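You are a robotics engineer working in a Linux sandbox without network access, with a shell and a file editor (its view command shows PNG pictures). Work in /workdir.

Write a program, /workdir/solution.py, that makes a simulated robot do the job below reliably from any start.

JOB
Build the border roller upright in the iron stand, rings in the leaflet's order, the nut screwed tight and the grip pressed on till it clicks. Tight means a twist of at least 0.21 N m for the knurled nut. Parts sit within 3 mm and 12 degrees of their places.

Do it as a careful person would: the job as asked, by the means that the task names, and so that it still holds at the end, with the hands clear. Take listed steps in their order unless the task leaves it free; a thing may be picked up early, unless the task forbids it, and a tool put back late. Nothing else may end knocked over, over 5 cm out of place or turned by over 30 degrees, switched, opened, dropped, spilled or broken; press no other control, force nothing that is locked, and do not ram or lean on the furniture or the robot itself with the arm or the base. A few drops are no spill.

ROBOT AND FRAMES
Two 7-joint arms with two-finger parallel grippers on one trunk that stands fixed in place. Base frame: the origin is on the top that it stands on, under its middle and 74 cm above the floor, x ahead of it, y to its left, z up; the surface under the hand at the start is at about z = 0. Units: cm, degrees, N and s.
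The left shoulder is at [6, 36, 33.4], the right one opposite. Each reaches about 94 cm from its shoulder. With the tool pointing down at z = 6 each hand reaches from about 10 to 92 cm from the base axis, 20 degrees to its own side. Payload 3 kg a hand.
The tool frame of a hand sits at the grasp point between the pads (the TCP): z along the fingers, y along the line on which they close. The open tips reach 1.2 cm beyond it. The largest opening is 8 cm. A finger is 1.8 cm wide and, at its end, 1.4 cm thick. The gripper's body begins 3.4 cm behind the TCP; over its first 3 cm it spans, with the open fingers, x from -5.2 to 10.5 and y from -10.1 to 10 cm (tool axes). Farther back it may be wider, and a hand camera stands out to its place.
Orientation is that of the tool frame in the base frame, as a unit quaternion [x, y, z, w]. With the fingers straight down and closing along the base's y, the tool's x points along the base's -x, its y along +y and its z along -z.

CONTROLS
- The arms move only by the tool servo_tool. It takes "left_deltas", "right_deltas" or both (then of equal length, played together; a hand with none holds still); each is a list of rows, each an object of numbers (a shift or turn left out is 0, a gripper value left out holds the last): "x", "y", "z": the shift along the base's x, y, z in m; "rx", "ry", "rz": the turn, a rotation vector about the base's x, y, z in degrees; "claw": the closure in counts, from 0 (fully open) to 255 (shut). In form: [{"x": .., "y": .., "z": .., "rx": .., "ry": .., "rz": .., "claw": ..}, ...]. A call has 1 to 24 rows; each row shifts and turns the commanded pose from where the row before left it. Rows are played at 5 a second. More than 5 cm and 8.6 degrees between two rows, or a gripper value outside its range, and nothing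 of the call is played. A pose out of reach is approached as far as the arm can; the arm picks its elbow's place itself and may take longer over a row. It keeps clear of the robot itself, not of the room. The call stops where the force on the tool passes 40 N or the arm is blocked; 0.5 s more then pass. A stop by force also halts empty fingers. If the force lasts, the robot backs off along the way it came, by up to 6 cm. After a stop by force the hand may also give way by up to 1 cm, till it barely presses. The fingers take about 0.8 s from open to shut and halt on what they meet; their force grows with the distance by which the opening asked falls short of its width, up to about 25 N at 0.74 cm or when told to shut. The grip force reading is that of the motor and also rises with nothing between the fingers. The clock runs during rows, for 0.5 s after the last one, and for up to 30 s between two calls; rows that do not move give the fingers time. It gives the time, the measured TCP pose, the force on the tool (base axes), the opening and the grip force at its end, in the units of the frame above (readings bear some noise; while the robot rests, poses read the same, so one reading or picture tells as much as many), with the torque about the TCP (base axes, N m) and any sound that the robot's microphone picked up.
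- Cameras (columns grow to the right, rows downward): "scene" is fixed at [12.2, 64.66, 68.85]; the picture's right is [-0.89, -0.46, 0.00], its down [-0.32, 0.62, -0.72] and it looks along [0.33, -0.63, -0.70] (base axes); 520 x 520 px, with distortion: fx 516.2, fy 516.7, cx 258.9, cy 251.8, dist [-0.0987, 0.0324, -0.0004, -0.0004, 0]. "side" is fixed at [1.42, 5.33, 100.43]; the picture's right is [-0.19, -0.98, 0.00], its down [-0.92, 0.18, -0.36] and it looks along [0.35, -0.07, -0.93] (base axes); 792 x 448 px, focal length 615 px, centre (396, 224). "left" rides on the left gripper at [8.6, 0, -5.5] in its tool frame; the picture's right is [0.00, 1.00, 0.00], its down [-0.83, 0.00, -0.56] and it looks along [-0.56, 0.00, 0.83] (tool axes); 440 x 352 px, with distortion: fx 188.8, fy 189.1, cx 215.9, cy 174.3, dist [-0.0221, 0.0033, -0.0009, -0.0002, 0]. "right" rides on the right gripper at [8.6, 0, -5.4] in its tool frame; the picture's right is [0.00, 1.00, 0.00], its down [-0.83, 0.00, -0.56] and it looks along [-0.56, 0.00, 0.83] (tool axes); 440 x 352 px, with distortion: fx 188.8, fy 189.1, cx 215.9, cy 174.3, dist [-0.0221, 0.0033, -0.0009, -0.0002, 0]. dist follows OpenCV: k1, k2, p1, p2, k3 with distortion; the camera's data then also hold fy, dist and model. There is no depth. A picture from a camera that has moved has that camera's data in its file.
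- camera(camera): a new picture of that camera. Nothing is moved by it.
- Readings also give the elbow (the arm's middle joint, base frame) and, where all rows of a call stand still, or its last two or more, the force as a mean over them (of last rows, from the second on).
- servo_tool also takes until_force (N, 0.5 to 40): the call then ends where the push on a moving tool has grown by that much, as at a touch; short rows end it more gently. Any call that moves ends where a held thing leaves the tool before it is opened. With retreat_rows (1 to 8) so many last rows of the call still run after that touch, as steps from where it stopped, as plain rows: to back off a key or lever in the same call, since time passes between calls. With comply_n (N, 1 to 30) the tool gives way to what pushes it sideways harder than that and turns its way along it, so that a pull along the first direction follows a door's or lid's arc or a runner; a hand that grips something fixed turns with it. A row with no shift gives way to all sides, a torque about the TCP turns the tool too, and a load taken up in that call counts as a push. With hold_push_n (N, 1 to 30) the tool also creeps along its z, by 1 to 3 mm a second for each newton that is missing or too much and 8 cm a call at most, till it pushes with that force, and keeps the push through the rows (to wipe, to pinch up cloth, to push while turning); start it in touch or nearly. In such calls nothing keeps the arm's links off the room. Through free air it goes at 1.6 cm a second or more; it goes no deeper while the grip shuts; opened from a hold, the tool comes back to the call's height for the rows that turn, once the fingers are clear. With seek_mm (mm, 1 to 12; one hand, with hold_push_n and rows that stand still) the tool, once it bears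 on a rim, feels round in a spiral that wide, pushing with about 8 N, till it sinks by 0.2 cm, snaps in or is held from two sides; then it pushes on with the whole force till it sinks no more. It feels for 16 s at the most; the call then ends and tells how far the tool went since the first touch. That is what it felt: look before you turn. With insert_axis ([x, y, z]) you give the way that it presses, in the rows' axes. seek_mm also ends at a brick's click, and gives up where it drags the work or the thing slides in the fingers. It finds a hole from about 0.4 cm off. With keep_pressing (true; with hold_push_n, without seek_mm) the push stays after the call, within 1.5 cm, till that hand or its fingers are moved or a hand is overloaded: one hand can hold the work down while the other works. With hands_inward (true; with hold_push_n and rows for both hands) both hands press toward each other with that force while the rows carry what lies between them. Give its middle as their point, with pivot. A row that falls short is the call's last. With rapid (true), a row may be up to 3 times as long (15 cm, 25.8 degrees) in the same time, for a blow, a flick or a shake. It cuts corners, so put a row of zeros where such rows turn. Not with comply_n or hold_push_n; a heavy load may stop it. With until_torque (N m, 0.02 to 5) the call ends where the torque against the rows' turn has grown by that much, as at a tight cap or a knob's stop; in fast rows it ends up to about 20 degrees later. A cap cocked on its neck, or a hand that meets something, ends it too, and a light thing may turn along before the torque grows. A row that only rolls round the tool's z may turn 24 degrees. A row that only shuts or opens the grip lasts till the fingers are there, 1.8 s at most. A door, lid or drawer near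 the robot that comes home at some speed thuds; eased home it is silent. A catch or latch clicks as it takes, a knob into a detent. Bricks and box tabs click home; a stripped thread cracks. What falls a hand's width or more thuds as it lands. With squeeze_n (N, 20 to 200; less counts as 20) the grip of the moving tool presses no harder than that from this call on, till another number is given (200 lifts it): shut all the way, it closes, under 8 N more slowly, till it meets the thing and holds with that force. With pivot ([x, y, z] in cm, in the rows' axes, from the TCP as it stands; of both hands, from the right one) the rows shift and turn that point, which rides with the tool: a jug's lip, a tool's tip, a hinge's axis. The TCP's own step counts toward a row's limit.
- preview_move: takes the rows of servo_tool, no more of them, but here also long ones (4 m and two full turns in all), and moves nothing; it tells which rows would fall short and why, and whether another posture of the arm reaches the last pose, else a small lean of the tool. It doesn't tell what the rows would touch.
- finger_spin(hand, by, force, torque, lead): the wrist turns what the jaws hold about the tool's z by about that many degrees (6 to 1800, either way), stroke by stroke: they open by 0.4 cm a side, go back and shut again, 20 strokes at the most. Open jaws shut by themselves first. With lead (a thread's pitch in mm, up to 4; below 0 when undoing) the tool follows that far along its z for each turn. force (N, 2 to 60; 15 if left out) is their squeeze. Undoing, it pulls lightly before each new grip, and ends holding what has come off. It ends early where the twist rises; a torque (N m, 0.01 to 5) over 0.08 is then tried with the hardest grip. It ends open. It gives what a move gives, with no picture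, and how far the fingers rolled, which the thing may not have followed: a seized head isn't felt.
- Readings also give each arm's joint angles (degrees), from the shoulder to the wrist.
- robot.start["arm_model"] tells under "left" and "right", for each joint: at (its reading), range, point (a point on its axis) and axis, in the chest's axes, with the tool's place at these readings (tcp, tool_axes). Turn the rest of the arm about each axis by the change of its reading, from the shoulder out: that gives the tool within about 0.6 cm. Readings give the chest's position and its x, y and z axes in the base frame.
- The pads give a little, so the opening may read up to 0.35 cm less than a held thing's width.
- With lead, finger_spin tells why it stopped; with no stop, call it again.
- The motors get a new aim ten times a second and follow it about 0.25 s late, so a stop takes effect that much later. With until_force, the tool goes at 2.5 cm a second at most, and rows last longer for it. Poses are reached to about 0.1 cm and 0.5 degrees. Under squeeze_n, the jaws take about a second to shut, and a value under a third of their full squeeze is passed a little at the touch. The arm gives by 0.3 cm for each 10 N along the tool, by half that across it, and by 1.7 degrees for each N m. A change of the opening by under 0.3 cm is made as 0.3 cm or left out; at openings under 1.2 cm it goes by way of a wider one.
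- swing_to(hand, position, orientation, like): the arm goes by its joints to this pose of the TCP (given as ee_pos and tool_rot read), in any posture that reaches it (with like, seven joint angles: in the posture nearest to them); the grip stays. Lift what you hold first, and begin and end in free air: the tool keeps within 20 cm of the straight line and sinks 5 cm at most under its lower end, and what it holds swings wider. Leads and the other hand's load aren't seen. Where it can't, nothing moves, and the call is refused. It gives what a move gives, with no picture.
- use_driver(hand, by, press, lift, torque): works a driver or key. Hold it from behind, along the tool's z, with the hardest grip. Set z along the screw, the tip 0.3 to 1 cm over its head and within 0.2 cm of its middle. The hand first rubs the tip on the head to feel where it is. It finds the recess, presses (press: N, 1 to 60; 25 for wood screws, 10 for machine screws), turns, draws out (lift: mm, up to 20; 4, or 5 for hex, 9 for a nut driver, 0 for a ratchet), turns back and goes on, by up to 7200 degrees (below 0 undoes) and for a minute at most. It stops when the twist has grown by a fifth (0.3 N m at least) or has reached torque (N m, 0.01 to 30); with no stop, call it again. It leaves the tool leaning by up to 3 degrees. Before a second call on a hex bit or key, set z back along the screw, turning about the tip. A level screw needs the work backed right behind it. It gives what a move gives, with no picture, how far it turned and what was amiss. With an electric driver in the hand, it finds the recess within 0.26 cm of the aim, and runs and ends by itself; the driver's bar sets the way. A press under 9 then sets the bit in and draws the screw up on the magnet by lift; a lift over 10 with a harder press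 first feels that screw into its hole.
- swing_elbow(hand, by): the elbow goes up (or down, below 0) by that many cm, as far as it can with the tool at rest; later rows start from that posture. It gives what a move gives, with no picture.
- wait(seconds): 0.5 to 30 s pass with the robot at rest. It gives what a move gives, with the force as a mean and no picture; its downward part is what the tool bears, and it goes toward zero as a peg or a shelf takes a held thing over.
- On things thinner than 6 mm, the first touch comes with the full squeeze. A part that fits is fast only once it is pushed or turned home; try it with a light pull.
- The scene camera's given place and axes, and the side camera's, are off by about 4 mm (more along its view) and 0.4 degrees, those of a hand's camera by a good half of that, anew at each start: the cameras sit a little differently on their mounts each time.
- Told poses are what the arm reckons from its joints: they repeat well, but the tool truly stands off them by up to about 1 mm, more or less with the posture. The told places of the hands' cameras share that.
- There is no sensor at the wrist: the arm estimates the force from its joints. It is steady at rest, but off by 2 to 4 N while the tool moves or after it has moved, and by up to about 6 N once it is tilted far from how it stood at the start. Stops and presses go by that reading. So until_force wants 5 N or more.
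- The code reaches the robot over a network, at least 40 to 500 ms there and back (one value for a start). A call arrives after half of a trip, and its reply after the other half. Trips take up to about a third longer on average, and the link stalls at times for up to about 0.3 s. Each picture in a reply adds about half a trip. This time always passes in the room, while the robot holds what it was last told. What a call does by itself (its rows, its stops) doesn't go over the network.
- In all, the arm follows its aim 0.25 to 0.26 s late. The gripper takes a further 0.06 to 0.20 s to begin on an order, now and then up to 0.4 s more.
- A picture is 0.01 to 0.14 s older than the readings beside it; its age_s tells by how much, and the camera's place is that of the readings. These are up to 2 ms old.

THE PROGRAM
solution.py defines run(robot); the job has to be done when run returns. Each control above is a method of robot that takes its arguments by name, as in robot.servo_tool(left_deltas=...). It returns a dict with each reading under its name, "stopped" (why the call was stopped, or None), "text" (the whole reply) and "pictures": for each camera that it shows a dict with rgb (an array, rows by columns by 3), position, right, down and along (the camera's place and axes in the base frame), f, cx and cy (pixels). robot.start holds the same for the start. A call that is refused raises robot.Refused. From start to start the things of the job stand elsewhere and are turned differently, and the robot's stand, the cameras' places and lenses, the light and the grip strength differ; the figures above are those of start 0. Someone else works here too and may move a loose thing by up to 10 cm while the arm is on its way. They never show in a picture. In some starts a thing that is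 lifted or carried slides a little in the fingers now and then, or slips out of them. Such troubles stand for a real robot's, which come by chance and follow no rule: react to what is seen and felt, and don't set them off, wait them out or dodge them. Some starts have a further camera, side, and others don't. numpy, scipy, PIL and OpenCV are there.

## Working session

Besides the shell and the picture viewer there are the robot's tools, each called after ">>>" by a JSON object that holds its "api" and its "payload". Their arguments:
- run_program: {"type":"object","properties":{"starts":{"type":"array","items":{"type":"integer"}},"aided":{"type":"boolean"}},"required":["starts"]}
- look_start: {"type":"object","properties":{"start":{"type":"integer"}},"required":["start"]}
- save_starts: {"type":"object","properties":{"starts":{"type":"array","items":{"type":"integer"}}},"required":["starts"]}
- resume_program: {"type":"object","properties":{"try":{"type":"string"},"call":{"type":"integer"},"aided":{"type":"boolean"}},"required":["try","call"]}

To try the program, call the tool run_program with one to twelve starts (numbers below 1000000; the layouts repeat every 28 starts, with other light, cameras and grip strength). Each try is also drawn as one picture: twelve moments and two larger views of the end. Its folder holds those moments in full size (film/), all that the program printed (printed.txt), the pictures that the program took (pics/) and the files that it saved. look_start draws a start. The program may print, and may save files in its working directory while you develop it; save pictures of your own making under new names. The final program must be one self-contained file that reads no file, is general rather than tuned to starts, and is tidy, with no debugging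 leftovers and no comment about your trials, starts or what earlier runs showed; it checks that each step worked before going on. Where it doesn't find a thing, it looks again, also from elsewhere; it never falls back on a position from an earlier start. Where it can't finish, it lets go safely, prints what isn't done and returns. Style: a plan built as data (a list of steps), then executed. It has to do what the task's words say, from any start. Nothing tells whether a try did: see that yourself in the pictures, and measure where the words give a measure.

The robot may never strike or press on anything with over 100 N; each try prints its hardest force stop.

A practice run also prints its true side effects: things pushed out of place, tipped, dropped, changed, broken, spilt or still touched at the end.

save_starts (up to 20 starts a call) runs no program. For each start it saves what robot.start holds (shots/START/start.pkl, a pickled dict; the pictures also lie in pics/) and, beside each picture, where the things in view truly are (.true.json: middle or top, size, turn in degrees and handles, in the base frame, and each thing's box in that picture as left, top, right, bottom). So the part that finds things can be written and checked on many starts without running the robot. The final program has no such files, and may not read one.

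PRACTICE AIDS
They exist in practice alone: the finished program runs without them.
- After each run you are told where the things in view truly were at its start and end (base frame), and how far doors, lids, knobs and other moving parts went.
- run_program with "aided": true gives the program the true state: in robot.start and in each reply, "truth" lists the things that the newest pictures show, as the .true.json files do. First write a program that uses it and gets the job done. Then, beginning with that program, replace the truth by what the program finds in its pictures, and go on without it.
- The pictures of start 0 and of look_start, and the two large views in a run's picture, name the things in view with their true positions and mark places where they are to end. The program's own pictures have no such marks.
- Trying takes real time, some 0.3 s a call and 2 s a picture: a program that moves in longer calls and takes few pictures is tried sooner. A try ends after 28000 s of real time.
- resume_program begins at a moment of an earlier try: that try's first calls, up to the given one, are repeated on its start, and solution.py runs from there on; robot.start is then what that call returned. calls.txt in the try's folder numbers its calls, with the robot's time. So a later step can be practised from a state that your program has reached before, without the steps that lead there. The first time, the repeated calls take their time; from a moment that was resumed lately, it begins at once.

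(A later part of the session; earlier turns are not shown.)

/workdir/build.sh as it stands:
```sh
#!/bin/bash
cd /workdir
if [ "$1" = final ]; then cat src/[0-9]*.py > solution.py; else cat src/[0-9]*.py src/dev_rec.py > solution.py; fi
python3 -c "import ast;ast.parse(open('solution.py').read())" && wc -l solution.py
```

```bash
cd /workdir && ./build.sh && wc -l solution.py src/*.py && cat src/40_job.py
```

```text
1885 solution.py
  1885 solution.py
   195 src/10_base.py
   359 src/20_motion.py
   195 src/30_sight.py
   262 src/35_find.py
   781 src/40_job.py
    93 src/dev_rec.py
  3770 total


# ---------------------------------------------------------------- what is known

PARTS = ("spindle", *RING_COLOURS, *["flange"] * 2, *["spacer"] * 4, "nut", "grip")
WIDTHS = {"spindle": 1.2, "ring": 4.55, "flange": 4.3, "spacer": 3.5, "nut": 2.9, "grip": 2.5}
SURVEY_SPOTS = (((45, 34), (45, 10), (26, 16)), ((22, 44), (50, 44), (50, 20), (46, 0), (16, 4)))
NUT_SEAT, GRIP_SEAT, THREAD_PITCH = 18.4, 19.5, 1.25
SEATED = 0.35
PROBES = ((0, 0), (0.17, 0), (-0.17, 0), (0.34, 0), (-0.34, 0), (0, 0.16), (0, -0.16))


@dataclass
class Hold:
    hand: str
    part: Part
    in_hand: Pose
    width: float


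class Job:
    """What is known of the workplace and the parts, and the looking that keeps it true."""

    def __init__(self, robot):
        self.body = Body(robot)
        self.body.room.things = self.obstacles
        self.mounts = {hand: Pose(np.zeros(3)) for hand in HANDS}
        self.whites = {hand: np.ones(3) for hand in HANDS}
        self.overview = []
        self.board = self.stand = self.order = self.hold = self.tower = None
        self.unbuilt, self.loose, self.rests, self.layers = list(PARTS), [], [], []
        self.hand, self.failed_grasps = "left", []
        self.clicked = False

    # ---- the room

    def ground(self, points, margin=0.0):
        """The height of the table, the board or the stand's plate under the points."""
        def over(pose, half):
            return (np.abs((np.asarray(points)[..., :2] - pose.pos[:2]) @ pose.rot[:2, :2]) < np.add(half, margin)).all(axis=-1)
        return BOARD_TOP * over(self.board, (BOARD_DEPTH / 2, BOARD_LENGTH / 2)) + PLATE_TOP * over(self.stand.pose, PLATE_HALF)

    def ground_for_parts(self, point):
        """The ground's height, or None on the leaflet, the stand's boss and other people's side of the table."""
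        across, _, front = self.body.room.leaflet.inverse().apply([*point, 1.0])
        if (abs(point[1] - self.board.pos[1]) > BOARD_LENGTH / 2 + 8 or (abs(across) < LEAFLET_WIDTH / 2 and front < 0)
                or np.linalg.norm(point - self.stand.pose.pos[:2]) < 3.5):
            return None
        return float(self.ground(point))

    def stack_top(self, layers=None):
        """The height over the spindle's foot at which the next part comes to rest."""
        return COLLAR_TOP + sum(SHAPES[kind_of(name)][-1].high for name, _ in (self.layers if layers is None else layers))

    def tower_cylinders(self, layers):
        x, y, foot = self.stand.pose.apply(PLATE_TOP * Z)
        tops = {1.5: COLLAR_TOP, 0.9: SPINDLE_LENGTH}
        for name, height in layers:
            tops[2.3 if kind_of(name) in DISCS[:3] else 1.5] = height + SHAPES[kind_of(name)][-1].high
        return [(x, y, radius, foot + top) for radius, top in tops.items()]

    def full_tower(self):
        return self.tower_cylinders([("flange", NUT_SEAT - 0.8)])

    def obstacles(self, without=None):
        things = self.rests + [cylinder for part in self.loose if part is not without for cylinder in part.cylinders()]
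        things += self.stand.cylinders() if self.loose or self.tower else [(30, 0, 100, 4.5)]
        return things + (self.tower_cylinders(self.layers) if self.tower else [])

    # ---- looking

    def look(self, hand, pose=None):
        if pose is not None:
            self.body.travel(hand, pose)
        picture = self.body.call("camera", camera=hand)["pictures"][hand]
        return View(picture, self.mounts[hand], self.body.pose(hand), self.body.opening(hand), self.whites[hand])

    def looks(self, hand, poses):
        """Views from those of the poses that the hand can get to."""
        self.body.park(OTHER[hand])
        return [self.look(hand, pose) for pose in poses if self.body.rate(hand, [[pose]], self.body.opening(hand))[0] > 1.5]

    def look_over(self, attempt):
        """Pairs of hands and views from above; each attempt looks from other places."""
        views = []
        for hand in (self.hand, OTHER[self.hand]):
            self.body.set_opening(hand, 8.0)
            spots = SURVEY_SPOTS[attempt % 2]
            strays = self.body.random.uniform(-1, 1, (len(spots), 3)) * [3, 3, 25] * (attempt > 0)
            poses = [viewing(np.array([x + dx, y * SIDE[hand] + dy, 0]), 37, yaw, CAMERA_PITCH)
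                     for (x, y), (dx, dy, yaw) in zip(spots, strays)]
            views += [(hand, view) for view in self.looks(hand, poses)]
            self.hand = hand
        return views

    def find_parts(self, needed=()):
        """Finds the stand and the parts that still lie about, looking from further places while one is missing."""
        found = []
        for attempt in range(4):
            views, self.overview = [view for _, view in self.overview or self.look_over(attempt)], []
            if attempt == 0:
                self.refit_stand(views)
            for view in views if self.tower else ():
                for x, y, radius, top in self.tower_cylinders(self.layers):
                    view.cover(np.vstack([circle(radius) + [x, y, z] for z in (7.0, top)]))
            missing = list((Counter(self.unbuilt) - Counter(part.name for part in found)).elements())
            found += [self.at_rest(part, views) for part in detect(views, missing, (0, -62), (68, 58), self.ground_for_parts, found)]
            names = [part.name for part in found]
            if len(found) == len(self.unbuilt) or (attempt and all(name in names for name in needed)):
                break
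        self.loose = found

    def refit_stand(self, views):
        """Follows the stand, should it have been moved. Tells whether it was seen."""
        def match(pose):
            return max((agreement(SHAPES["stand"], [pose], [view])[0] for view in views), default=0.0)

        known = self.stand.pose
        pose = fit_lying("stand", known, views)
        if match(pose) < 0.58:
            nearby = detect(views, ["stand"], known.pos[:2] - 14, known.pos[:2] + 14, lambda _: BOARD_TOP)
            pose = max([pose] + [part.pose for part in nearby], key=match)
        if match(pose) > 0.45 and (np.linalg.norm(pose.pos - known.pos) > 0.4 or abs(wrap(pose.yaw - known.yaw, 90)) > 2):
            self.set_stand(pose)
        return match(pose) > 0.45

    def set_stand(self, pose):
        self.stand = Part("stand", "stand", upright([*pose.pos[:2], BOARD_TOP], pose.yaw))
        if self.tower:
            self.tower = self.stand.pose.shifted(PLATE_TOP * Z)

    def rest_poses(self, part):
        """The poses that a disc can have about where it was seen: flat on the ground, or leaning on an edge of it."""
        radius, middle = part.shape[0].size, part.middle * [1, 1, 0]
        rim, flat = circle(radius, 10), align(part.pose.axis, Z) @ part.pose.rot
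        poses = [Pose(middle + level * Z, flat) for level in (0, BOARD_TOP, BOARD_TOP + PLATE_TOP)
                 if self.ground(middle + rim, -0.35).max() - 0.01 < level < self.ground(middle, 0.35) + 0.01]
        low, heights = self.ground(middle, -0.35), self.ground(middle + rim, 0.1)
        if heights.max() > low:
            uphill = unit(rim[heights > low].mean(axis=0))
            slope = (heights.max() - low) / (radius + max((rim[heights > low] @ uphill).min(), 0))
            poses.append(Pose(middle + (low + slope * radius) * Z, align(Z, Z - slope * uphill) @ flat))
        return poses

    def at_rest(self, part, views):
        """A picture tells little of a part's tilt and height, so it is taken to lie as the ground allows, unless it clearly doesn't."""
        if part.kind in DISCS:
            views = clear_views(part.kind, part.pose, views)
            poses = [fit(part.shape, pose, views, (0.3, 0.3, 0.02), (0.3, 0.3, 5), reach=3, girth=GIRTH_SLACK) for pose in self.rest_poses(part)]
            scores = [agreement(part.shape, [pose], views)[0] for pose in (part.pose, *poses)]
            part.pose = [part.pose, *poses][np.argmax([scores[0] - 0.14, *scores[1:]])]
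        if part.kind == "grip":
            end, barrel, dome = self.ground(part.pose.apply(np.outer([0, 3.2, 5], Z)))
            level = resting("grip", part.middle, heading(part.pose.axis), barrel)
            if barrel >= max(end, dome) and abs(part.pose.tilt - 90) < 7 and np.linalg.norm(level.pos - part.pose.pos) < 0.7:
                part.pose = level
        return part

    def refit_loose(self, part, views):
        seen = judge(part.kind, fit_lying(part.kind, part.pose, views), views[-1:])
        if seen.name != part.name or seen.score < LEAST_SCORE[part.kind] - 0.05:
            raise Failed(f"the {title(part.name)} is no longer where it was seen")
        part.pose = self.at_rest(seen, views).pose

    def refit_held(self, view, least_slip=0.0):
        """Measures how the held part sits in the fingers now, and masks it in the view."""
        hold = self.hold
        if not self.still_held():
            raise Failed(f"the {title(hold.part.name)} has slipped out of the fingers")
        in_hand, _ = fit_held(hold.part.kind, hold.in_hand, view)
        if np.linalg.norm(in_hand.pos - hold.in_hand.pos) + angle_between(in_hand.axis, hold.in_hand.axis) / 30 > least_slip:
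            hold.in_hand = in_hand
            self.take(hold)
        for solid in hold.part.shape:
            radius = max(solid.size, solid.size_at(solid.high)) * (1.42 if solid.square else 1) + 0.15
            view.cover((view.tool @ hold.in_hand).apply(np.vstack([circle(radius) + z * Z for z in (solid.low - 0.1, solid.high + 0.1)])))

    def refit_tower(self, *views):
        """Measures where the stud's tip stands, as these views' camera sees it."""
        for slack in (0.15, 0.8):
            pose, score = fit_tower(self.layers, self.tower, views, slack)
            if score > 0.45:
                self.tower = upright([*pose.apply(SPINDLE_LENGTH * Z)[:2], self.tower.pos[2]], self.tower.yaw)
                return
        raise Failed("the spindle is not seen where it stood")

    def side_view(self, hand, height):
        """A look at the tower, from the given height over its foot up to the stud."""
        target = self.tower.apply(Z * (height + 0.35 * max(SPINDLE_LENGTH - height, 2)))
        self.body.set_opening(hand, 8.0)
        poses = [viewing(target, 18 + 0.35 * (SPINDLE_LENGTH - height), yaw, -25) for yaw in range(-120, 121, 20)]
        return self.look(hand, poses[self.easiest(hand, [[pose] for pose in poses])])

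    # ---- holding

    def easiest(self, hand, sequences, **surroundings):
        """Which sequence of poses has room enough and asks for the least turning."""
        rooms = self.body.rate(hand, sequences, self.body.opening(hand), **surroundings)
        if rooms.max() < 0.3:
            raise Failed(f"the {hand} hand finds no room to work")
        here, natural = self.body.pose(hand).rot, tool_rotation(-35 * SIDE[hand])
        turning = [sum(np.linalg.norm(turn_vector(poses[0].rot @ rot.T)) for rot in (here, natural, natural)) for poses in sequences]
        return int(np.argmax(rooms.clip(None, 4) - np.array(turning) / 150 - 9 * (rooms < 0.3)))

    def take(self, hold):
        balls = hold.part.balls()
        self.hold, self.body.load[hold.hand] = hold, np.c_[hold.in_hand.apply(balls[:, :3]), balls[:, 3]]

    def still_held(self):
        return abs(self.body.opening(self.hold.hand) - self.hold.width) < 0.6

    def held_pose(self):
        return self.body.pose(self.hold.hand) @ self.hold.in_hand

    def tool_for(self, pose):
        """The tool pose that gives the held part that pose."""
        return pose @ self.hold.in_hand.inverse()

    def release(self):
        hold, self.hold = self.hold, None
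        self.body.load[hold.hand] = np.zeros((0, 4))
        self.body.set_opening(hold.hand, opening_for(hold.width))


def title(name):
    return name + " ring" if name in RING_COLOURS else name


def opening_for(width):
    return max(width + 1.7, 4.0)


def circle(radius, step=30):
    return turn(np.outer(np.arange(0, 360, step), Z)) @ (radius * X)


# ---------------------------------------------------------------- picking up and laying down

TIP_GAP, MOST_SHORT, MAKESHIFT = 0.15, 1.4, 2.0
ROD_GRASP = {"spindle": 9.0, "grip": 3.7}


@dataclass(frozen=True)
class Way:
    """A way to take a part: the fingers close at that point along its axis, or short of it, where it has that width.

    Ways that cost MAKESHIFT or more only serve to bring the part out of a tight place."""
    yaw: float
    pitch: float
    cost: float
    width: float
    along: float = 0.5
    short: float = 0.0


def ways_to_take(kind):
    """Lists of ways, one for each width."""
    if kind in DISCS:
        leans = ((0, 0, 0.0), (18, 0, 0.5), (-18, 0, 0.6), (35, 0, 0.9),
                 (-30, 0.3, 2.0), (48, 0.4, 2.0), (-31, 0.8, 2.6), (51, 0.8, 2.4), (-32, 1.2, 3.6), (52, 1.2, 3.2))
        return [[Way(yaw, pitch, cost, WIDTHS[kind], short=short) for yaw in range(-180, 180, 15) for pitch, short, cost in leans]]
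    useful = {"spindle": {(180, 0): 0.0, (180, -12): 0.5}, "grip": {(0, 15): 0.0, (0, 0): 0.4, (0, 30): 0.5}}[kind]
    costs = {(yaw, pitch): MAKESHIFT for yaw in (0, 180) for pitch in (-25, 0, 22, 45)} | useful
    across = [Way(yaw, pitch, cost, WIDTHS[kind], ROD_GRASP[kind]) for (yaw, pitch), cost in costs.items()]
    end_to_end = [Way(yaw, pitch, MAKESHIFT + 0.5, GRIP_LENGTH, GRIP_LENGTH / 2) for yaw in (-90, 90) for pitch in (-25, 0, 22, 45)]
    return [across, end_to_end] if kind == "grip" else [across]


def grasp_pose(job, part, way):
    """The tool pose that takes the part, and how far it had to be raised to keep the fingertips off the ground."""
    if part.kind in DISCS:
        reach = FINGER_REACH * np.cos(np.radians(way.pitch)) + FINGER_HALF * abs(np.sin(np.radians(way.pitch)))
        up = part.pose.axis if abs(way.pitch) < 20 else Z
        pose = Pose(part.pose.pos + (reach + TIP_GAP) * up, align(Z, up) @ tool_rotation(way.yaw, way.pitch))
        pose = pose.shifted(-way.short * unit(pose.axis * [1, 1, 0]))
    else:
        pose = Pose(part.pose.apply(way.along * Z) + TIP_GAP * Z, tool_rotation(heading(part.pose.axis) + way.yaw, way.pitch))
    across = np.outer([-1, 1], [way.width / 2, opening_for(way.width) / 2 + 1.4]).ravel()
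    tips = pose.apply(grid([-FINGER_HALF, FINGER_HALF], across, [FINGER_REACH]))
    lift = max(0.0, (job.ground(tips, 0.2) + TIP_GAP - tips[:, 2]).max())
    return pose.shifted(lift * Z), lift


@dataclass(frozen=True)
class Grasp:
    merit: float
    room: float
    makeshift: bool
    hand: str
    way: Way


def rated_grasps(job, part, things, hand, ways, extra_cost):
    """The ways with that hand, each with its merit. Those like one that has just failed count less."""
    poses, lifts = zip(*(grasp_pose(job, part, way) for way in ways))
    rooms = job.body.rate(hand, [[pose.backed(9), pose] for pose in poses], opening_for(ways[0].width), things=things)
< truncated lines 307-463 >
...es])
        pose = fit(SHAPES["stand"], job.stand.pose, views, (0.5, 0.5, 0.05), (0.05, 0.05, 3), reach=7, mount_slack=(0.25, 0.3))
        if len(views) < 3 or min(agreement(SHAPES["stand"], [pose], [view])[0] for view in views) < 0.3:
            raise Failed("the stand is not where it was seen")
        job.hand, job.mounts[hand] = hand, views[0].told.inverse() @ views[0].camera
        job.set_stand(pose)
    for hand, view in job.overview:
        view.camera, view.white = view.told @ job.mounts[hand], job.whites[hand]


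def read_leaflet(job):
    sheet = job.body.room.leaflet
    for hand, aside, distance in ((job.hand, 7, 28), (OTHER[job.hand], 7, 28), (job.hand, 0, 31), (OTHER[job.hand], -3, 25)):
        for view in job.looks(hand, [viewing(sheet.pos + [8, aside * SIDE[hand], 9], distance, 0, -25)]):
            seen = find_leaflet([view] + [other for _, other in job.overview], job.board)
            seen = pivoted_fit(SHAPES["leaflet"], seen, 0, [view], 0.3, 1, sheet.rot, shifts=grid(span(1.4, 0.2), span(1.4, 0.2), [0]))
            order, margin = read_order(view, seen)
            if margin > 0.3:
                job.order, job.body.room.leaflet = order, seen
                print("The leaflet's order of rings:", ", ".join(order))
                return
    raise Failed("the rings' order can't be read")


def find_all_parts(job):
    job.find_parts(PARTS)
    for spindle in [part for part in job.loose if part.kind == "spindle"]:
        job.rests = [(*spindle.pose.apply(along * Z)[:2], 2.2, 1.7) for along in (1.5, 14.8)]


def make_room(job):
    """Moves the parts that the finished stack would hem in."""
    for part in [part for part in job.loose if part.kind != "spindle" and np.linalg.norm(part.middle - job.stand.pose.pos) < 20]:
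        later, now = (best_grasp(job, part, job.obstacles(part) + more).merit for more in (job.full_tower(), []))
        if later < min(-0.5, now - 1):
            pick_up(job, part)
            lay_down(job)


def socket_ways(job, in_hand):
    """For each side of the stand: where the tool stands off to look, and where it has the spindle's foot in the socket."""
    square = heading(in_hand.inverse().rot[:, 1])
    seated = [upright(job.stand.pose.apply(PLATE_TOP * Z), job.stand.pose.yaw + quarter - square) @ in_hand.inverse()
              for quarter in range(0, 360, 90)]
    return [[pose @ Pose(np.array([6.0, aside, -8.0]), turn(-28 * Y)), pose.shifted(5 * Z), pose, pose.backed(7)]
            for pose in seated for aside in (-9, 9)]


def erect_spindle(job):
    if job.tower:
        return
    body = job.body
    around = {"things": [thing for thing in job.obstacles() if thing[3] < BOSS_TOP], "load": np.zeros((0, 4))}
    nominal = Pose(-ROD_GRASP["spindle"] * X, turn(90 * Y))
    able = [hand for hand in HANDS if body.rate(hand, socket_ways(job, nominal), 4.0, **around).max() > 0.3]
    fetch(job, "spindle", able or HANDS)
    hand = job.hold.hand
    side = job.easiest(hand, socket_ways(job, job.hold.in_hand), **around)

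    def over_socket(height):
        return socket_ways(job, job.hold.in_hand)[side][2].shifted(Z * (height - PLATE_TOP))

    def foot():
        return job.held_pose().pos[2] - job.stand.pose.pos[2]

    for _ in range(3):
        view = job.look(hand, socket_ways(job, job.hold.in_hand)[side][0])
        job.refit_held(view)
        if not job.refit_stand([view]):
            raise Failed("the stand is not where it was seen")
        body.line(hand, over_socket(BOSS_TOP + 2.5))
        job.refit_held(job.look(hand), 0.1)
        body.settle(hand, over_socket(BOSS_TOP + 0.7), 0.04)
        body.feel(hand, over_socket(PLATE_TOP - 0.2), 0.2)
        if foot() > PLATE_TOP + 0.3:
            body.press_down(hand, 8, 3, seek_mm=4)
        if foot() < PLATE_TOP + 0.3 and job.still_held():
            break
        body.line(hand, body.pose(hand).shifted(Z * (BOSS_TOP + 2 - foot())), step=1.0)
    else:
        raise Failed("the spindle doesn't go into the stand")
    job.tower = upright([*job.held_pose().pos[:2], BOARD_TOP + PLATE_TOP], job.stand.pose.yaw)
    job.unbuilt.remove("spindle")
    job.release()
    body.line(hand, body.pose(hand).backed(7))


def check_spindle(job):
    job.refit_tower(job.side_view(job.hand, COLLAR_TOP))


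def facing_stud(job, pose, angle=26.0):
    """The pose, shifted so that the hand's camera sees the stud's tip past whatever the fingers hold."""
    return Pose(job.tower.apply(SPINDLE_LENGTH * Z) - pose.rot @ (CAMERA_PLACE + 13.5 * turn(-Y * angle) @ Z), pose.rot)


def put_on_stud(job, depth):
    """Lines the held part up with the stud and lowers it, to that height over the spindle's foot if it goes so far.

    If it lands on the stud's tip, the hole is probed for, mostly along the line of sight, where a picture tells least."""
    body, hand, kind = job.body, job.hold.hand, job.hold.part.kind
    angle = 20.0 if kind == "grip" else 26.0

    def on_axis(yaw, height):
        return job.tool_for(upright(job.tower.apply(height * Z), job.tower.yaw + yaw))

    def height():
        return job.held_pose().pos[2] - job.tower.pos[2]

    yaws = list(range(0, 360, 90 if kind == "ring" else 20))
    things = [thing for thing in job.obstacles() if thing[3] < BOSS_TOP + 1] + job.tower_cylinders(job.layers)[2:] * (kind == "grip")
    for _ in range(2):
        yaw = yaws[job.easiest(hand, [[facing_stud(job, on_axis(yaw, 0), angle), on_axis(yaw, SPINDLE_LENGTH + 2), on_axis(yaw, depth)]
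                                      for yaw in yaws], things=things, load=np.zeros((0, 4)))]
        facing = facing_stud(job, on_axis(yaw, 0), angle)
        across = unit(facing.rot[:, 1] * [1, 1, 0])
        views = job.looks(hand, [facing.shifted(aside * across) for aside in (-6, 6) if kind == "grip"]) + [job.look(hand, facing)]
        for view in views:
            job.refit_held(view)
        job.refit_tower(*views)
        body.line(hand, body.pose(hand).shifted(Z * max(SPINDLE_LENGTH + 1.5 - height(), 0)), on_axis(yaw, SPINDLE_LENGTH + 1.5), step=2.0)
        for deeper, aside in PROBES:
            job.refit_held(job.look(hand), 0.15)
            offset = deeper * np.cross(across, Z) + aside * across
            body.settle(hand, on_axis(yaw, SPINDLE_LENGTH + 0.5).shifted(offset), 0.04)
            body.feel(hand, on_axis(yaw, depth).shifted(offset), 0.2)
            if not job.still_held() or height() < SPINDLE_LENGTH - 0.6:
                return
            body.line(hand, body.pose(hand).shifted(0.7 * Z))
        body.line(hand, body.pose(hand).shifted(2 * Z))
    raise Failed(f"the {title(job.hold.part.name)} doesn't go onto the stud")


def leave_on_spindle(job):
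    """Lets go of the threaded part and takes the fingers away."""
    body, hand, name = job.body, job.hold.hand, job.hold.part.name
    job.layers.append((name, job.held_pose().pos[2] - job.tower.pos[2]))
    job.unbuilt.remove(name)
    job.release()
    pose = body.pose(hand)
    body.line(hand, pose.backed(6) if name == "grip" else pose.shifted(Z * (job.tower.pos[2] + SPINDLE_LENGTH + 3.5 - pose.pos[2])))


def measure_top_part(job):
    """Measures and notes the height of the part that went on last; gives how far it is above its seat."""
    name, seat = job.layers[-1][0], job.stack_top(job.layers[:-1])
    for job.hand in (job.hand, OTHER[job.hand]):
        height, score = height_on_spindle(name, job.tower, seat, job.side_view(job.hand, seat))
        if score > 0.4:
            job.layers[-1] = name, seat if height < seat + SEATED else height
            return height - seat
    job.unbuilt.append(name)
    job.find_parts([name])
    if [part.name for part in job.loose].count(name) == job.unbuilt.count(name):
        job.layers.pop()
    else:
        job.unbuilt.remove(name)
    raise Failed(f"the {title(name)} is not to be seen on the spindle")


def thread(job, place):
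    """Puts the part for that place in the stack on the spindle, and sees that it slides down to its seat."""
    name = stack_order(job)[place]
    if len(job.layers) == place:
        fetch(job, name)
        put_on_stud(job, max(job.stack_top() + 0.15, SHAFT_END - 0.2 if kind_of(name) == "ring" else 16.6))
        leave_on_spindle(job)
    for _ in range(3):
        if measure_top_part(job) < (1.6 if name == "nut" else SEATED):
            return
        if name != "nut":
            reseat(job)
    raise Failed(f"the {title(name)} doesn't slide down the spindle")


def stack_order(job):
    return ["flange", *[name for colour in job.order for name in (colour, "spacer")][:-1], "flange", "nut", "grip"]


def reach_down_axis(job, height, opening):
    """Brings the fingers straight down over the stud till the tool is at that height over the spindle's foot."""
    body, hand = job.body, job.hand
    body.set_opening(hand, opening)
    rots = [tool_rotation(yaw) for yaw in range(-90, 91, 15)]
    top = max(SPINDLE_LENGTH, job.layers[-1][1] + SHAPES[kind_of(job.layers[-1][0])][-1].high)
    rot = rots[job.easiest(hand, [[Pose(job.tower.apply((top + 4) * Z), rot)] for rot in rots])]
    job.refit_tower(job.look(hand, facing_stud(job, Pose(Z, rot)).shifted((top - SPINDLE_LENGTH) * Z)))
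    body.line(hand, Pose(job.tower.apply((top + 2.2) * Z), rot))
    body.settle(hand, Pose(job.tower.apply((top + 2.0) * Z), rot), 0.04)
    return body.feel(hand, Pose(job.tower.apply(height * Z), rot))


def reseat(job):
    """Lifts a disc that is caught at the top of the shaft, and threads it again."""
    body, hand, (name, height) = job.body, job.hand, job.layers[-1]
    kind = kind_of(name)
    reach_down_axis(job, max(height + FINGER_REACH + TIP_GAP, SPINDLE_LENGTH - PALM_DEPTH + 0.3), opening_for(WIDTHS[kind]))
    pose = job.tower.backed(-height)
    body.set_opening(hand, 0.0)
    job.take(Hold(hand, Part(kind, name, pose), body.pose(hand).inverse() @ pose, WIDTHS[kind]))
    job.unbuilt.append(job.layers.pop()[0])
    if job.still_held():
        body.feel(hand, body.pose(hand).shifted(Z * (SPINDLE_LENGTH + 1.5 - height)))
        put_on_stud(job, max(job.stack_top() + 0.15, SHAFT_END - 0.2))
    leave_on_spindle(job)


def tighten_nut(job):
    """Spins the nut down till the twist rises past the 0.21 N m asked for, drives it on with the hardest grip, and tries it again."""
    body, hand, stops = job.body, job.hand, 0
    height = FINGER_REACH + 0.25

    def spin(by, torque, force):
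        pose = body.pose(hand)
        body.settle(hand, Pose(job.tower.apply(Z * max(pose.pos[2] - job.tower.pos[2], NUT_SEAT + height)), align(pose.axis, -Z) @ pose.rot), 0.1)
        return body.call("finger_spin", hand=hand, by=by, force=force, torque=torque, lead=THREAD_PITCH)["stopped"]

    reach_down_axis(job, job.layers[-1][1] + height, opening_for(WIDTHS["nut"]))
    if abs(body.set_opening(hand, 0.0) - WIDTHS["nut"]) < 0.4:
        for _ in range(8):
            stops += bool(spin(720, 0.26, 25))
            if stops == 2:
                break
            if stops:
                spin(420, 0.5, 60)
    body.set_opening(hand, opening_for(WIDTHS["nut"]))
    body.line(hand, body.pose(hand).shifted(5 * Z))
    if measure_top_part(job) > SEATED or stops < 2:
        raise Failed("the nut is not tight on the flange")


def mount_grip(job):
    body = job.body
    if job.layers[-1][0] != "grip":
        fetch(job, "grip")
        body.sounds.clear()
        put_on_stud(job, GRIP_SEAT - 0.3)
        press_till_click(job, (9, 13, 17))
        leave_on_spindle(job)
    if measure_top_part(job) > 1.0:
        raise Failed("the grip is not on the stud")


def press_till_click(job, forces):
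    for force in (*forces, None):
        job.clicked = any(word in sound for sound in job.body.sounds for word in ("snap", "click"))
        if job.clicked or force is None:
            return
        job.body.press_down(job.hand, force)


def press_grip_home(job):
    """Presses on the grip's top with shut fingers, unless it has clicked already."""
    if not job.clicked:
        reach_down_axis(job, GRIP_SEAT + GRIP_LENGTH + FINGER_REACH - 0.3, 0.0)
        press_till_click(job, (12, 18, 24, 30, 30))
        job.body.line(job.hand, job.body.pose(job.hand).shifted(4 * Z))
    if not job.clicked:
        raise Failed("the grip did not click")


def withdraw(job):
    for hand in (job.hand, OTHER[job.hand]):
        job.body.park(hand)


# ---------------------------------------------------------------- the plan

@dataclass(frozen=True)
class Step:
    """action(job, *arguments) does the step and checks it, or raises Failed. The job goes on without a step that only helps."""
    aim: str
    action: object
    arguments: tuple = ()
    attempts: int = 5
    only_helps: bool = False


def build_plan():
    discs = ["the lower flange"] + [f"{kind} {number}" for number in range(1, 6) for kind in ("ring", "spacer")][:-1] + ["the upper flange"]
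    return [Step("clear the view", clear_the_view),
            Step("find the stand, the board and the leaflet", find_workplace, attempts=2),
            Step("calibrate the hands' cameras", calibrate_cameras),
            Step("read the leaflet", read_leaflet, attempts=2),
            Step("find the parts", find_all_parts),
            Step("make room round the stand", make_room, only_helps=True),
            Step("set the spindle in the stand", erect_spindle),
            Step("see that the spindle stands", check_spindle),
            *[Step(f"thread {disc}", thread, (place,)) for place, disc in enumerate(discs)],
            Step("set the nut on the stud", thread, (len(discs),)),
            Step("screw the nut tight", tighten_nut, attempts=3),
            Step("set the grip on the stud", mount_grip),
            Step("press the grip on till it clicks", press_grip_home, attempts=2),
            Step("take the hands clear", withdraw)]


def empty_hands(job):
    if job.hold and job.still_held():
        lay_down(job)
    if job.hold:
        job.release()


def carry_out(job, step):
    """Tries the step; before each further attempt the hands are emptied and everything is looked for anew."""
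    for attempt in range(step.attempts):
        try:
            if attempt or job.hold:
                empty_hands(job)
                job.overview = []
                if job.stand:
                    job.find_parts()
            step.action(job, *step.arguments)
            return True
        except Failed as failure:
            print(f"Trying to {step.aim}: {failure}.")
    return False


def run(robot):
    job, plan = Job(robot), build_plan()
    for number, step in enumerate(plan):
        if not carry_out(job, step) and not step.only_helps:
            for action in (empty_hands, withdraw):
                with suppress(Failed):
                    action(job)
            print("Not done:", "; ".join(step.aim for step in plan[number:]))
            return
    print("The border roller is built.")
```

```bash
cd /workdir && sed -n 300,470p src/40_job.py
```

```text
        unsure = 8 * (lift + abs(part.pose.axis @ pose.rot[:, 1])) if part.kind in DISCS else 0
        failures = sum(used == hand and np.linalg.norm(tried.pos - pose.pos) < 0.5 and np.linalg.norm(tried.rot - pose.rot) < 0.6
                       for used, tried in job.failed_grasps)
        merit = min(room, 2.5) + 2 * min(room - 1, 0) - way.cost - extra_cost - awkward - unsure - 2 * failures
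        yield Grasp(merit, room, way.cost + extra_cost >= MAKESHIFT, hand, way)


def best_grasp(job, part, things, hands=HANDS):
    """The best way to take the part for work with one of those hands."""
    options = []
    for hand in sorted(HANDS, key=lambda hand: (hand not in hands, -SIDE[hand] * part.middle[1])):
        for ways in ways_to_take(part.kind):
            options += rated_grasps(job, part, things, hand, ways, MAKESHIFT * (hand not in hands))
        if max(option.merit for option in options) > 1.5:
            break
    return max(options, key=lambda option: option.merit)


def reach_round(job, hand, goal, short):
    """Feels the open fingers to the goal and tells whether they are round the part.

    Where the servo stops a leaning hand short of the robot's own body, the fingers come down where they are."""
    body = job.body
    if body.feel(hand, goal, 0.4, 7.0) > 0.2 and short and not body.state["stopped"]:
        here = body.pose(hand)
        body.feel(hand, here.shifted(Z * (goal.pos[2] - here.pos[2])), 0.3, 7.0)
    left = goal.pos - body.pose(hand).pos
    return left[2] > -0.3 and np.linalg.norm(left[:2]) < max(MOST_SHORT - short if short else 0, 0.35)


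def pick_up(job, part, hands=HANDS):
    """Takes the part and lifts it. Tells whether it is held well enough to work with."""
    body, grasp = job.body, best_grasp(job, part, job.obstacles(part), hands)
    if grasp.room < -0.5:
        raise Failed(f"there is no room to take the {title(part.name)}")
    job.hand, hand, way = grasp.hand, grasp.hand, grasp.way

    def aim():
        return grasp_pose(job, part, way)[0]

    job.failed_grasps.append((hand, aim()))
    body.set_opening(hand, opening_for(way.width))
    views = [job.look(hand, aim().backed(9))]
    job.refit_loose(part, views)
    body.line(hand, aim().backed(4))
    job.refit_loose(part, views + [job.look(hand)])
    body.settle(hand, aim().backed(4), 0.1)
    if not reach_round(job, hand, aim(), way.short):
        body.line(hand, aim().backed(6))
        raise Failed(f"something is in the way of the fingers at the {title(part.name)}")
    in_hand = body.pose(hand).inverse() @ part.pose
    body.set_opening(hand, 0.0)
    job.take(Hold(hand, part, in_hand.shifted(-Y * in_hand.apply(Z * way.along)[1]), way.width))
    if not job.still_held():
        job.release()
        body.line(hand, aim().backed(6))
        raise Failed(f"the fingers missed the {title(part.name)}")
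    job.loose.remove(part)
    job.failed_grasps.pop()
    body.line(hand, body.pose(hand).backed(6).shifted(1.5 * Z), step=1.5)
    return not grasp.makeshift


def fetch(job, name, hands=HANDS):
    """Takes up a part of that name, the easiest to get at; from a tight place, by way of a free spot."""
    if name not in [part.name for part in job.loose]:
        job.find_parts([name])
    parts = [part for part in job.loose if part.name == name]
    if not parts:
        raise Failed(f"the {title(name)} is nowhere to be seen")
    part = max(parts, key=lambda part: best_grasp(job, part, job.obstacles(part)).merit) if parts[1:] else parts[0]
    for _ in range(3):
        if pick_up(job, part, hands):
            return
        lay_down(job, hands)
    raise Failed(f"the {title(name)} can't be taken in a useful way")


def free_places(job, part):
    """Poses, spread over the board, in which the part would lie clear of the rest and of the stand; each with its gap."""
    spots = job.board.apply(grid(np.arange(-11, 8, 2.0), span(38, 2), [0]))
    things = [(*thing[:3], 9) for thing in job.obstacles()] + [(*job.stand.pose.pos[:2], 11, 9)]
    balls, places = part.balls(), []
    for yaw in range(0, 360, 45):
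        rot = turn(Z * yaw) @ (np.eye(3) if part.kind in DISCS else part.pose.rot)
        origins = spots if part.kind in DISCS else spots + 1.3 * Z - rot[:, 2] * ROD_GRASP[part.kind]
        centres = origins[:, None] + balls[:, :3] @ rot.T
        gaps = np.where(job.ground(centres, -2) > 0, Room.distance_to(things, centres) - balls[:, 3], 0).min(axis=1)
        while gaps.max() > 1.5:
            best = gaps.argmax()
            places.append((Pose(origins[best], rot), gaps[best]))
            gaps[np.linalg.norm(spots - spots[best], axis=1) < 7] = 0
    return places


def lay_down(job, hands=HANDS):
    """Sets the held part on a free spot of the board, where one of those hands can take it again with ease."""
    body, hand, part = job.body, job.hold.hand, job.hold.part
    places, here = free_places(job, part), body.pose(hand)
    tools = [job.tool_for(pose) for pose, _ in places]
    rooms = body.rate(hand, [[tool.backed(6), tool.shifted(5 * Z), tool] for tool in tools], opening_for(job.hold.width))
    merits = [min(room, 3) + min(gap, 5) / 2 - np.linalg.norm(tool.pos - here.pos) / 25 - np.linalg.norm(turn_vector(tool.rot @ here.rot.T)) / 150
              for room, (_, gap), tool in zip(rooms, places, tools)]
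    ranked = [places[i][0] for i in np.argsort(merits)[::-1] if rooms[i] > 0.3]
    if not ranked:
        raise Failed(f"there is no free spot for the {title(part.name)}")
    later = job.obstacles() + job.full_tower() * (part.kind != "spindle")
    grasps = ((pose, best_grasp(job, replace(part, pose=pose), later, hands)) for pose in ranked[:30])
    goal = next((pose for pose, grasp in grasps if grasp.merit > 0.3 and not grasp.makeshift), ranked[0])
    job.refit_held(job.look(hand, job.tool_for(goal).shifted(5 * Z)))
    body.feel(hand, job.tool_for(goal).shifted(-0.1 * Z))
    part.pose = goal
    job.release()
    job.loose.append(part)
    body.line(hand, body.pose(hand).backed(6))


# ---------------------------------------------------------------- the steps

def clear_the_view(job):
    body = job.body
    for hand in HANDS:
        body.line(hand, body.pose(hand).shifted(Z * max(37 - body.pose(hand).pos[2], 0)))
    for hand in HANDS:
        body.park(hand)


def find_workplace(job):
    """Finds the stand, the board and the leaflet, and takes each camera's colour cast from the board."""
    for attempt in range(3):
        job.overview += job.look_over(attempt)
        views = [view for _, view in job.overview]
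        for stand in detect(views, ["stand"], (15, -35), (60, 35), lambda _: BOARD_TOP):
            board = find_board(views, stand.pose.pos)
            sheet = find_leaflet(views, board)
            if min(agreement(SHAPES["board"], [board], views), agreement(SHAPES["leaflet"], [sheet], views)) < 0.35:
                continue
            job.board, job.body.room.board, job.body.room.leaflet = board, board.pos[:2], sheet
            job.set_stand(stand.pose)
            job.body.room.ground = job.ground
            wood = board.apply(grid(span(BOARD_DEPTH / 2 - 2, 2), span(BOARD_LENGTH / 2 - 2, 2), [0]))
            for hand in HANDS:
                colour = np.median(np.vstack([view.colours(wood) for owner, view in job.overview if owner == hand]), axis=0)
                job.whites[hand] = (colour + 8) / np.exp(np.insert(TINTS["board"], 1, 0))
            return
    raise Failed("the stand, the board or the leaflet is not to be seen")


def calibrate_cameras(job):
    """Learns how each camera really sits on its hand, from several views of the stand."""
    for hand in (job.hand, OTHER[job.hand]):
        target = job.stand.pose.apply(BOSS_TOP * Z)
        angles = ((-60, 0, 16), (0, -10, 15), (60, 0, 16), (20, 45, 15), (-20, 20, 24))
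        views = job.looks(hand, [viewing(target, distance, yaw - 40 * SIDE[hand], pitch) for yaw, pitch, distance in angles])
        pose = fit(SHAPES["stand"], job.stand.pose, views, (0.5, 0.5, 0.05), (0.05, 0.05, 3), reach=7, mount_slack=(0.25, 0.3))
        if len(views) < 3 or min(agreement(SHAPES["stand"], [pose], [view])[0] for view in views) < 0.3:
            raise Failed("the stand is not where it was seen")
        job.hand, job.mounts[hand] = hand, views[0].told.inverse() @ views[0].camera
        job.set_stand(pose)
    for hand, view in job.overview:
        view.camera, view.white = view.told @ job.mounts[hand], job.whites[hand]


def read_leaflet(job):
    sheet = job.body.room.leaflet
    for hand, aside, distance in ((job.hand, 7, 28), (OTHER[job.hand], 7, 28), (job.hand, 0, 31), (OTHER[job.hand], -3, 25)):
        for view in job.looks(hand, [viewing(sheet.pos + [8, aside * SIDE[hand], 9], distance, 0, -25)]):
            seen = find_leaflet([view] + [other for _, other in job.overview], job.board)
            seen = pivoted_fit(SHAPES["leaflet"], seen, 0, [view], 0.3, 1, sheet.rot, shifts=grid(span(1.4, 0.2), span(1.4, 0.2), [0]))
            order, margin = read_order(view, seen)
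            if margin > 0.3:
```

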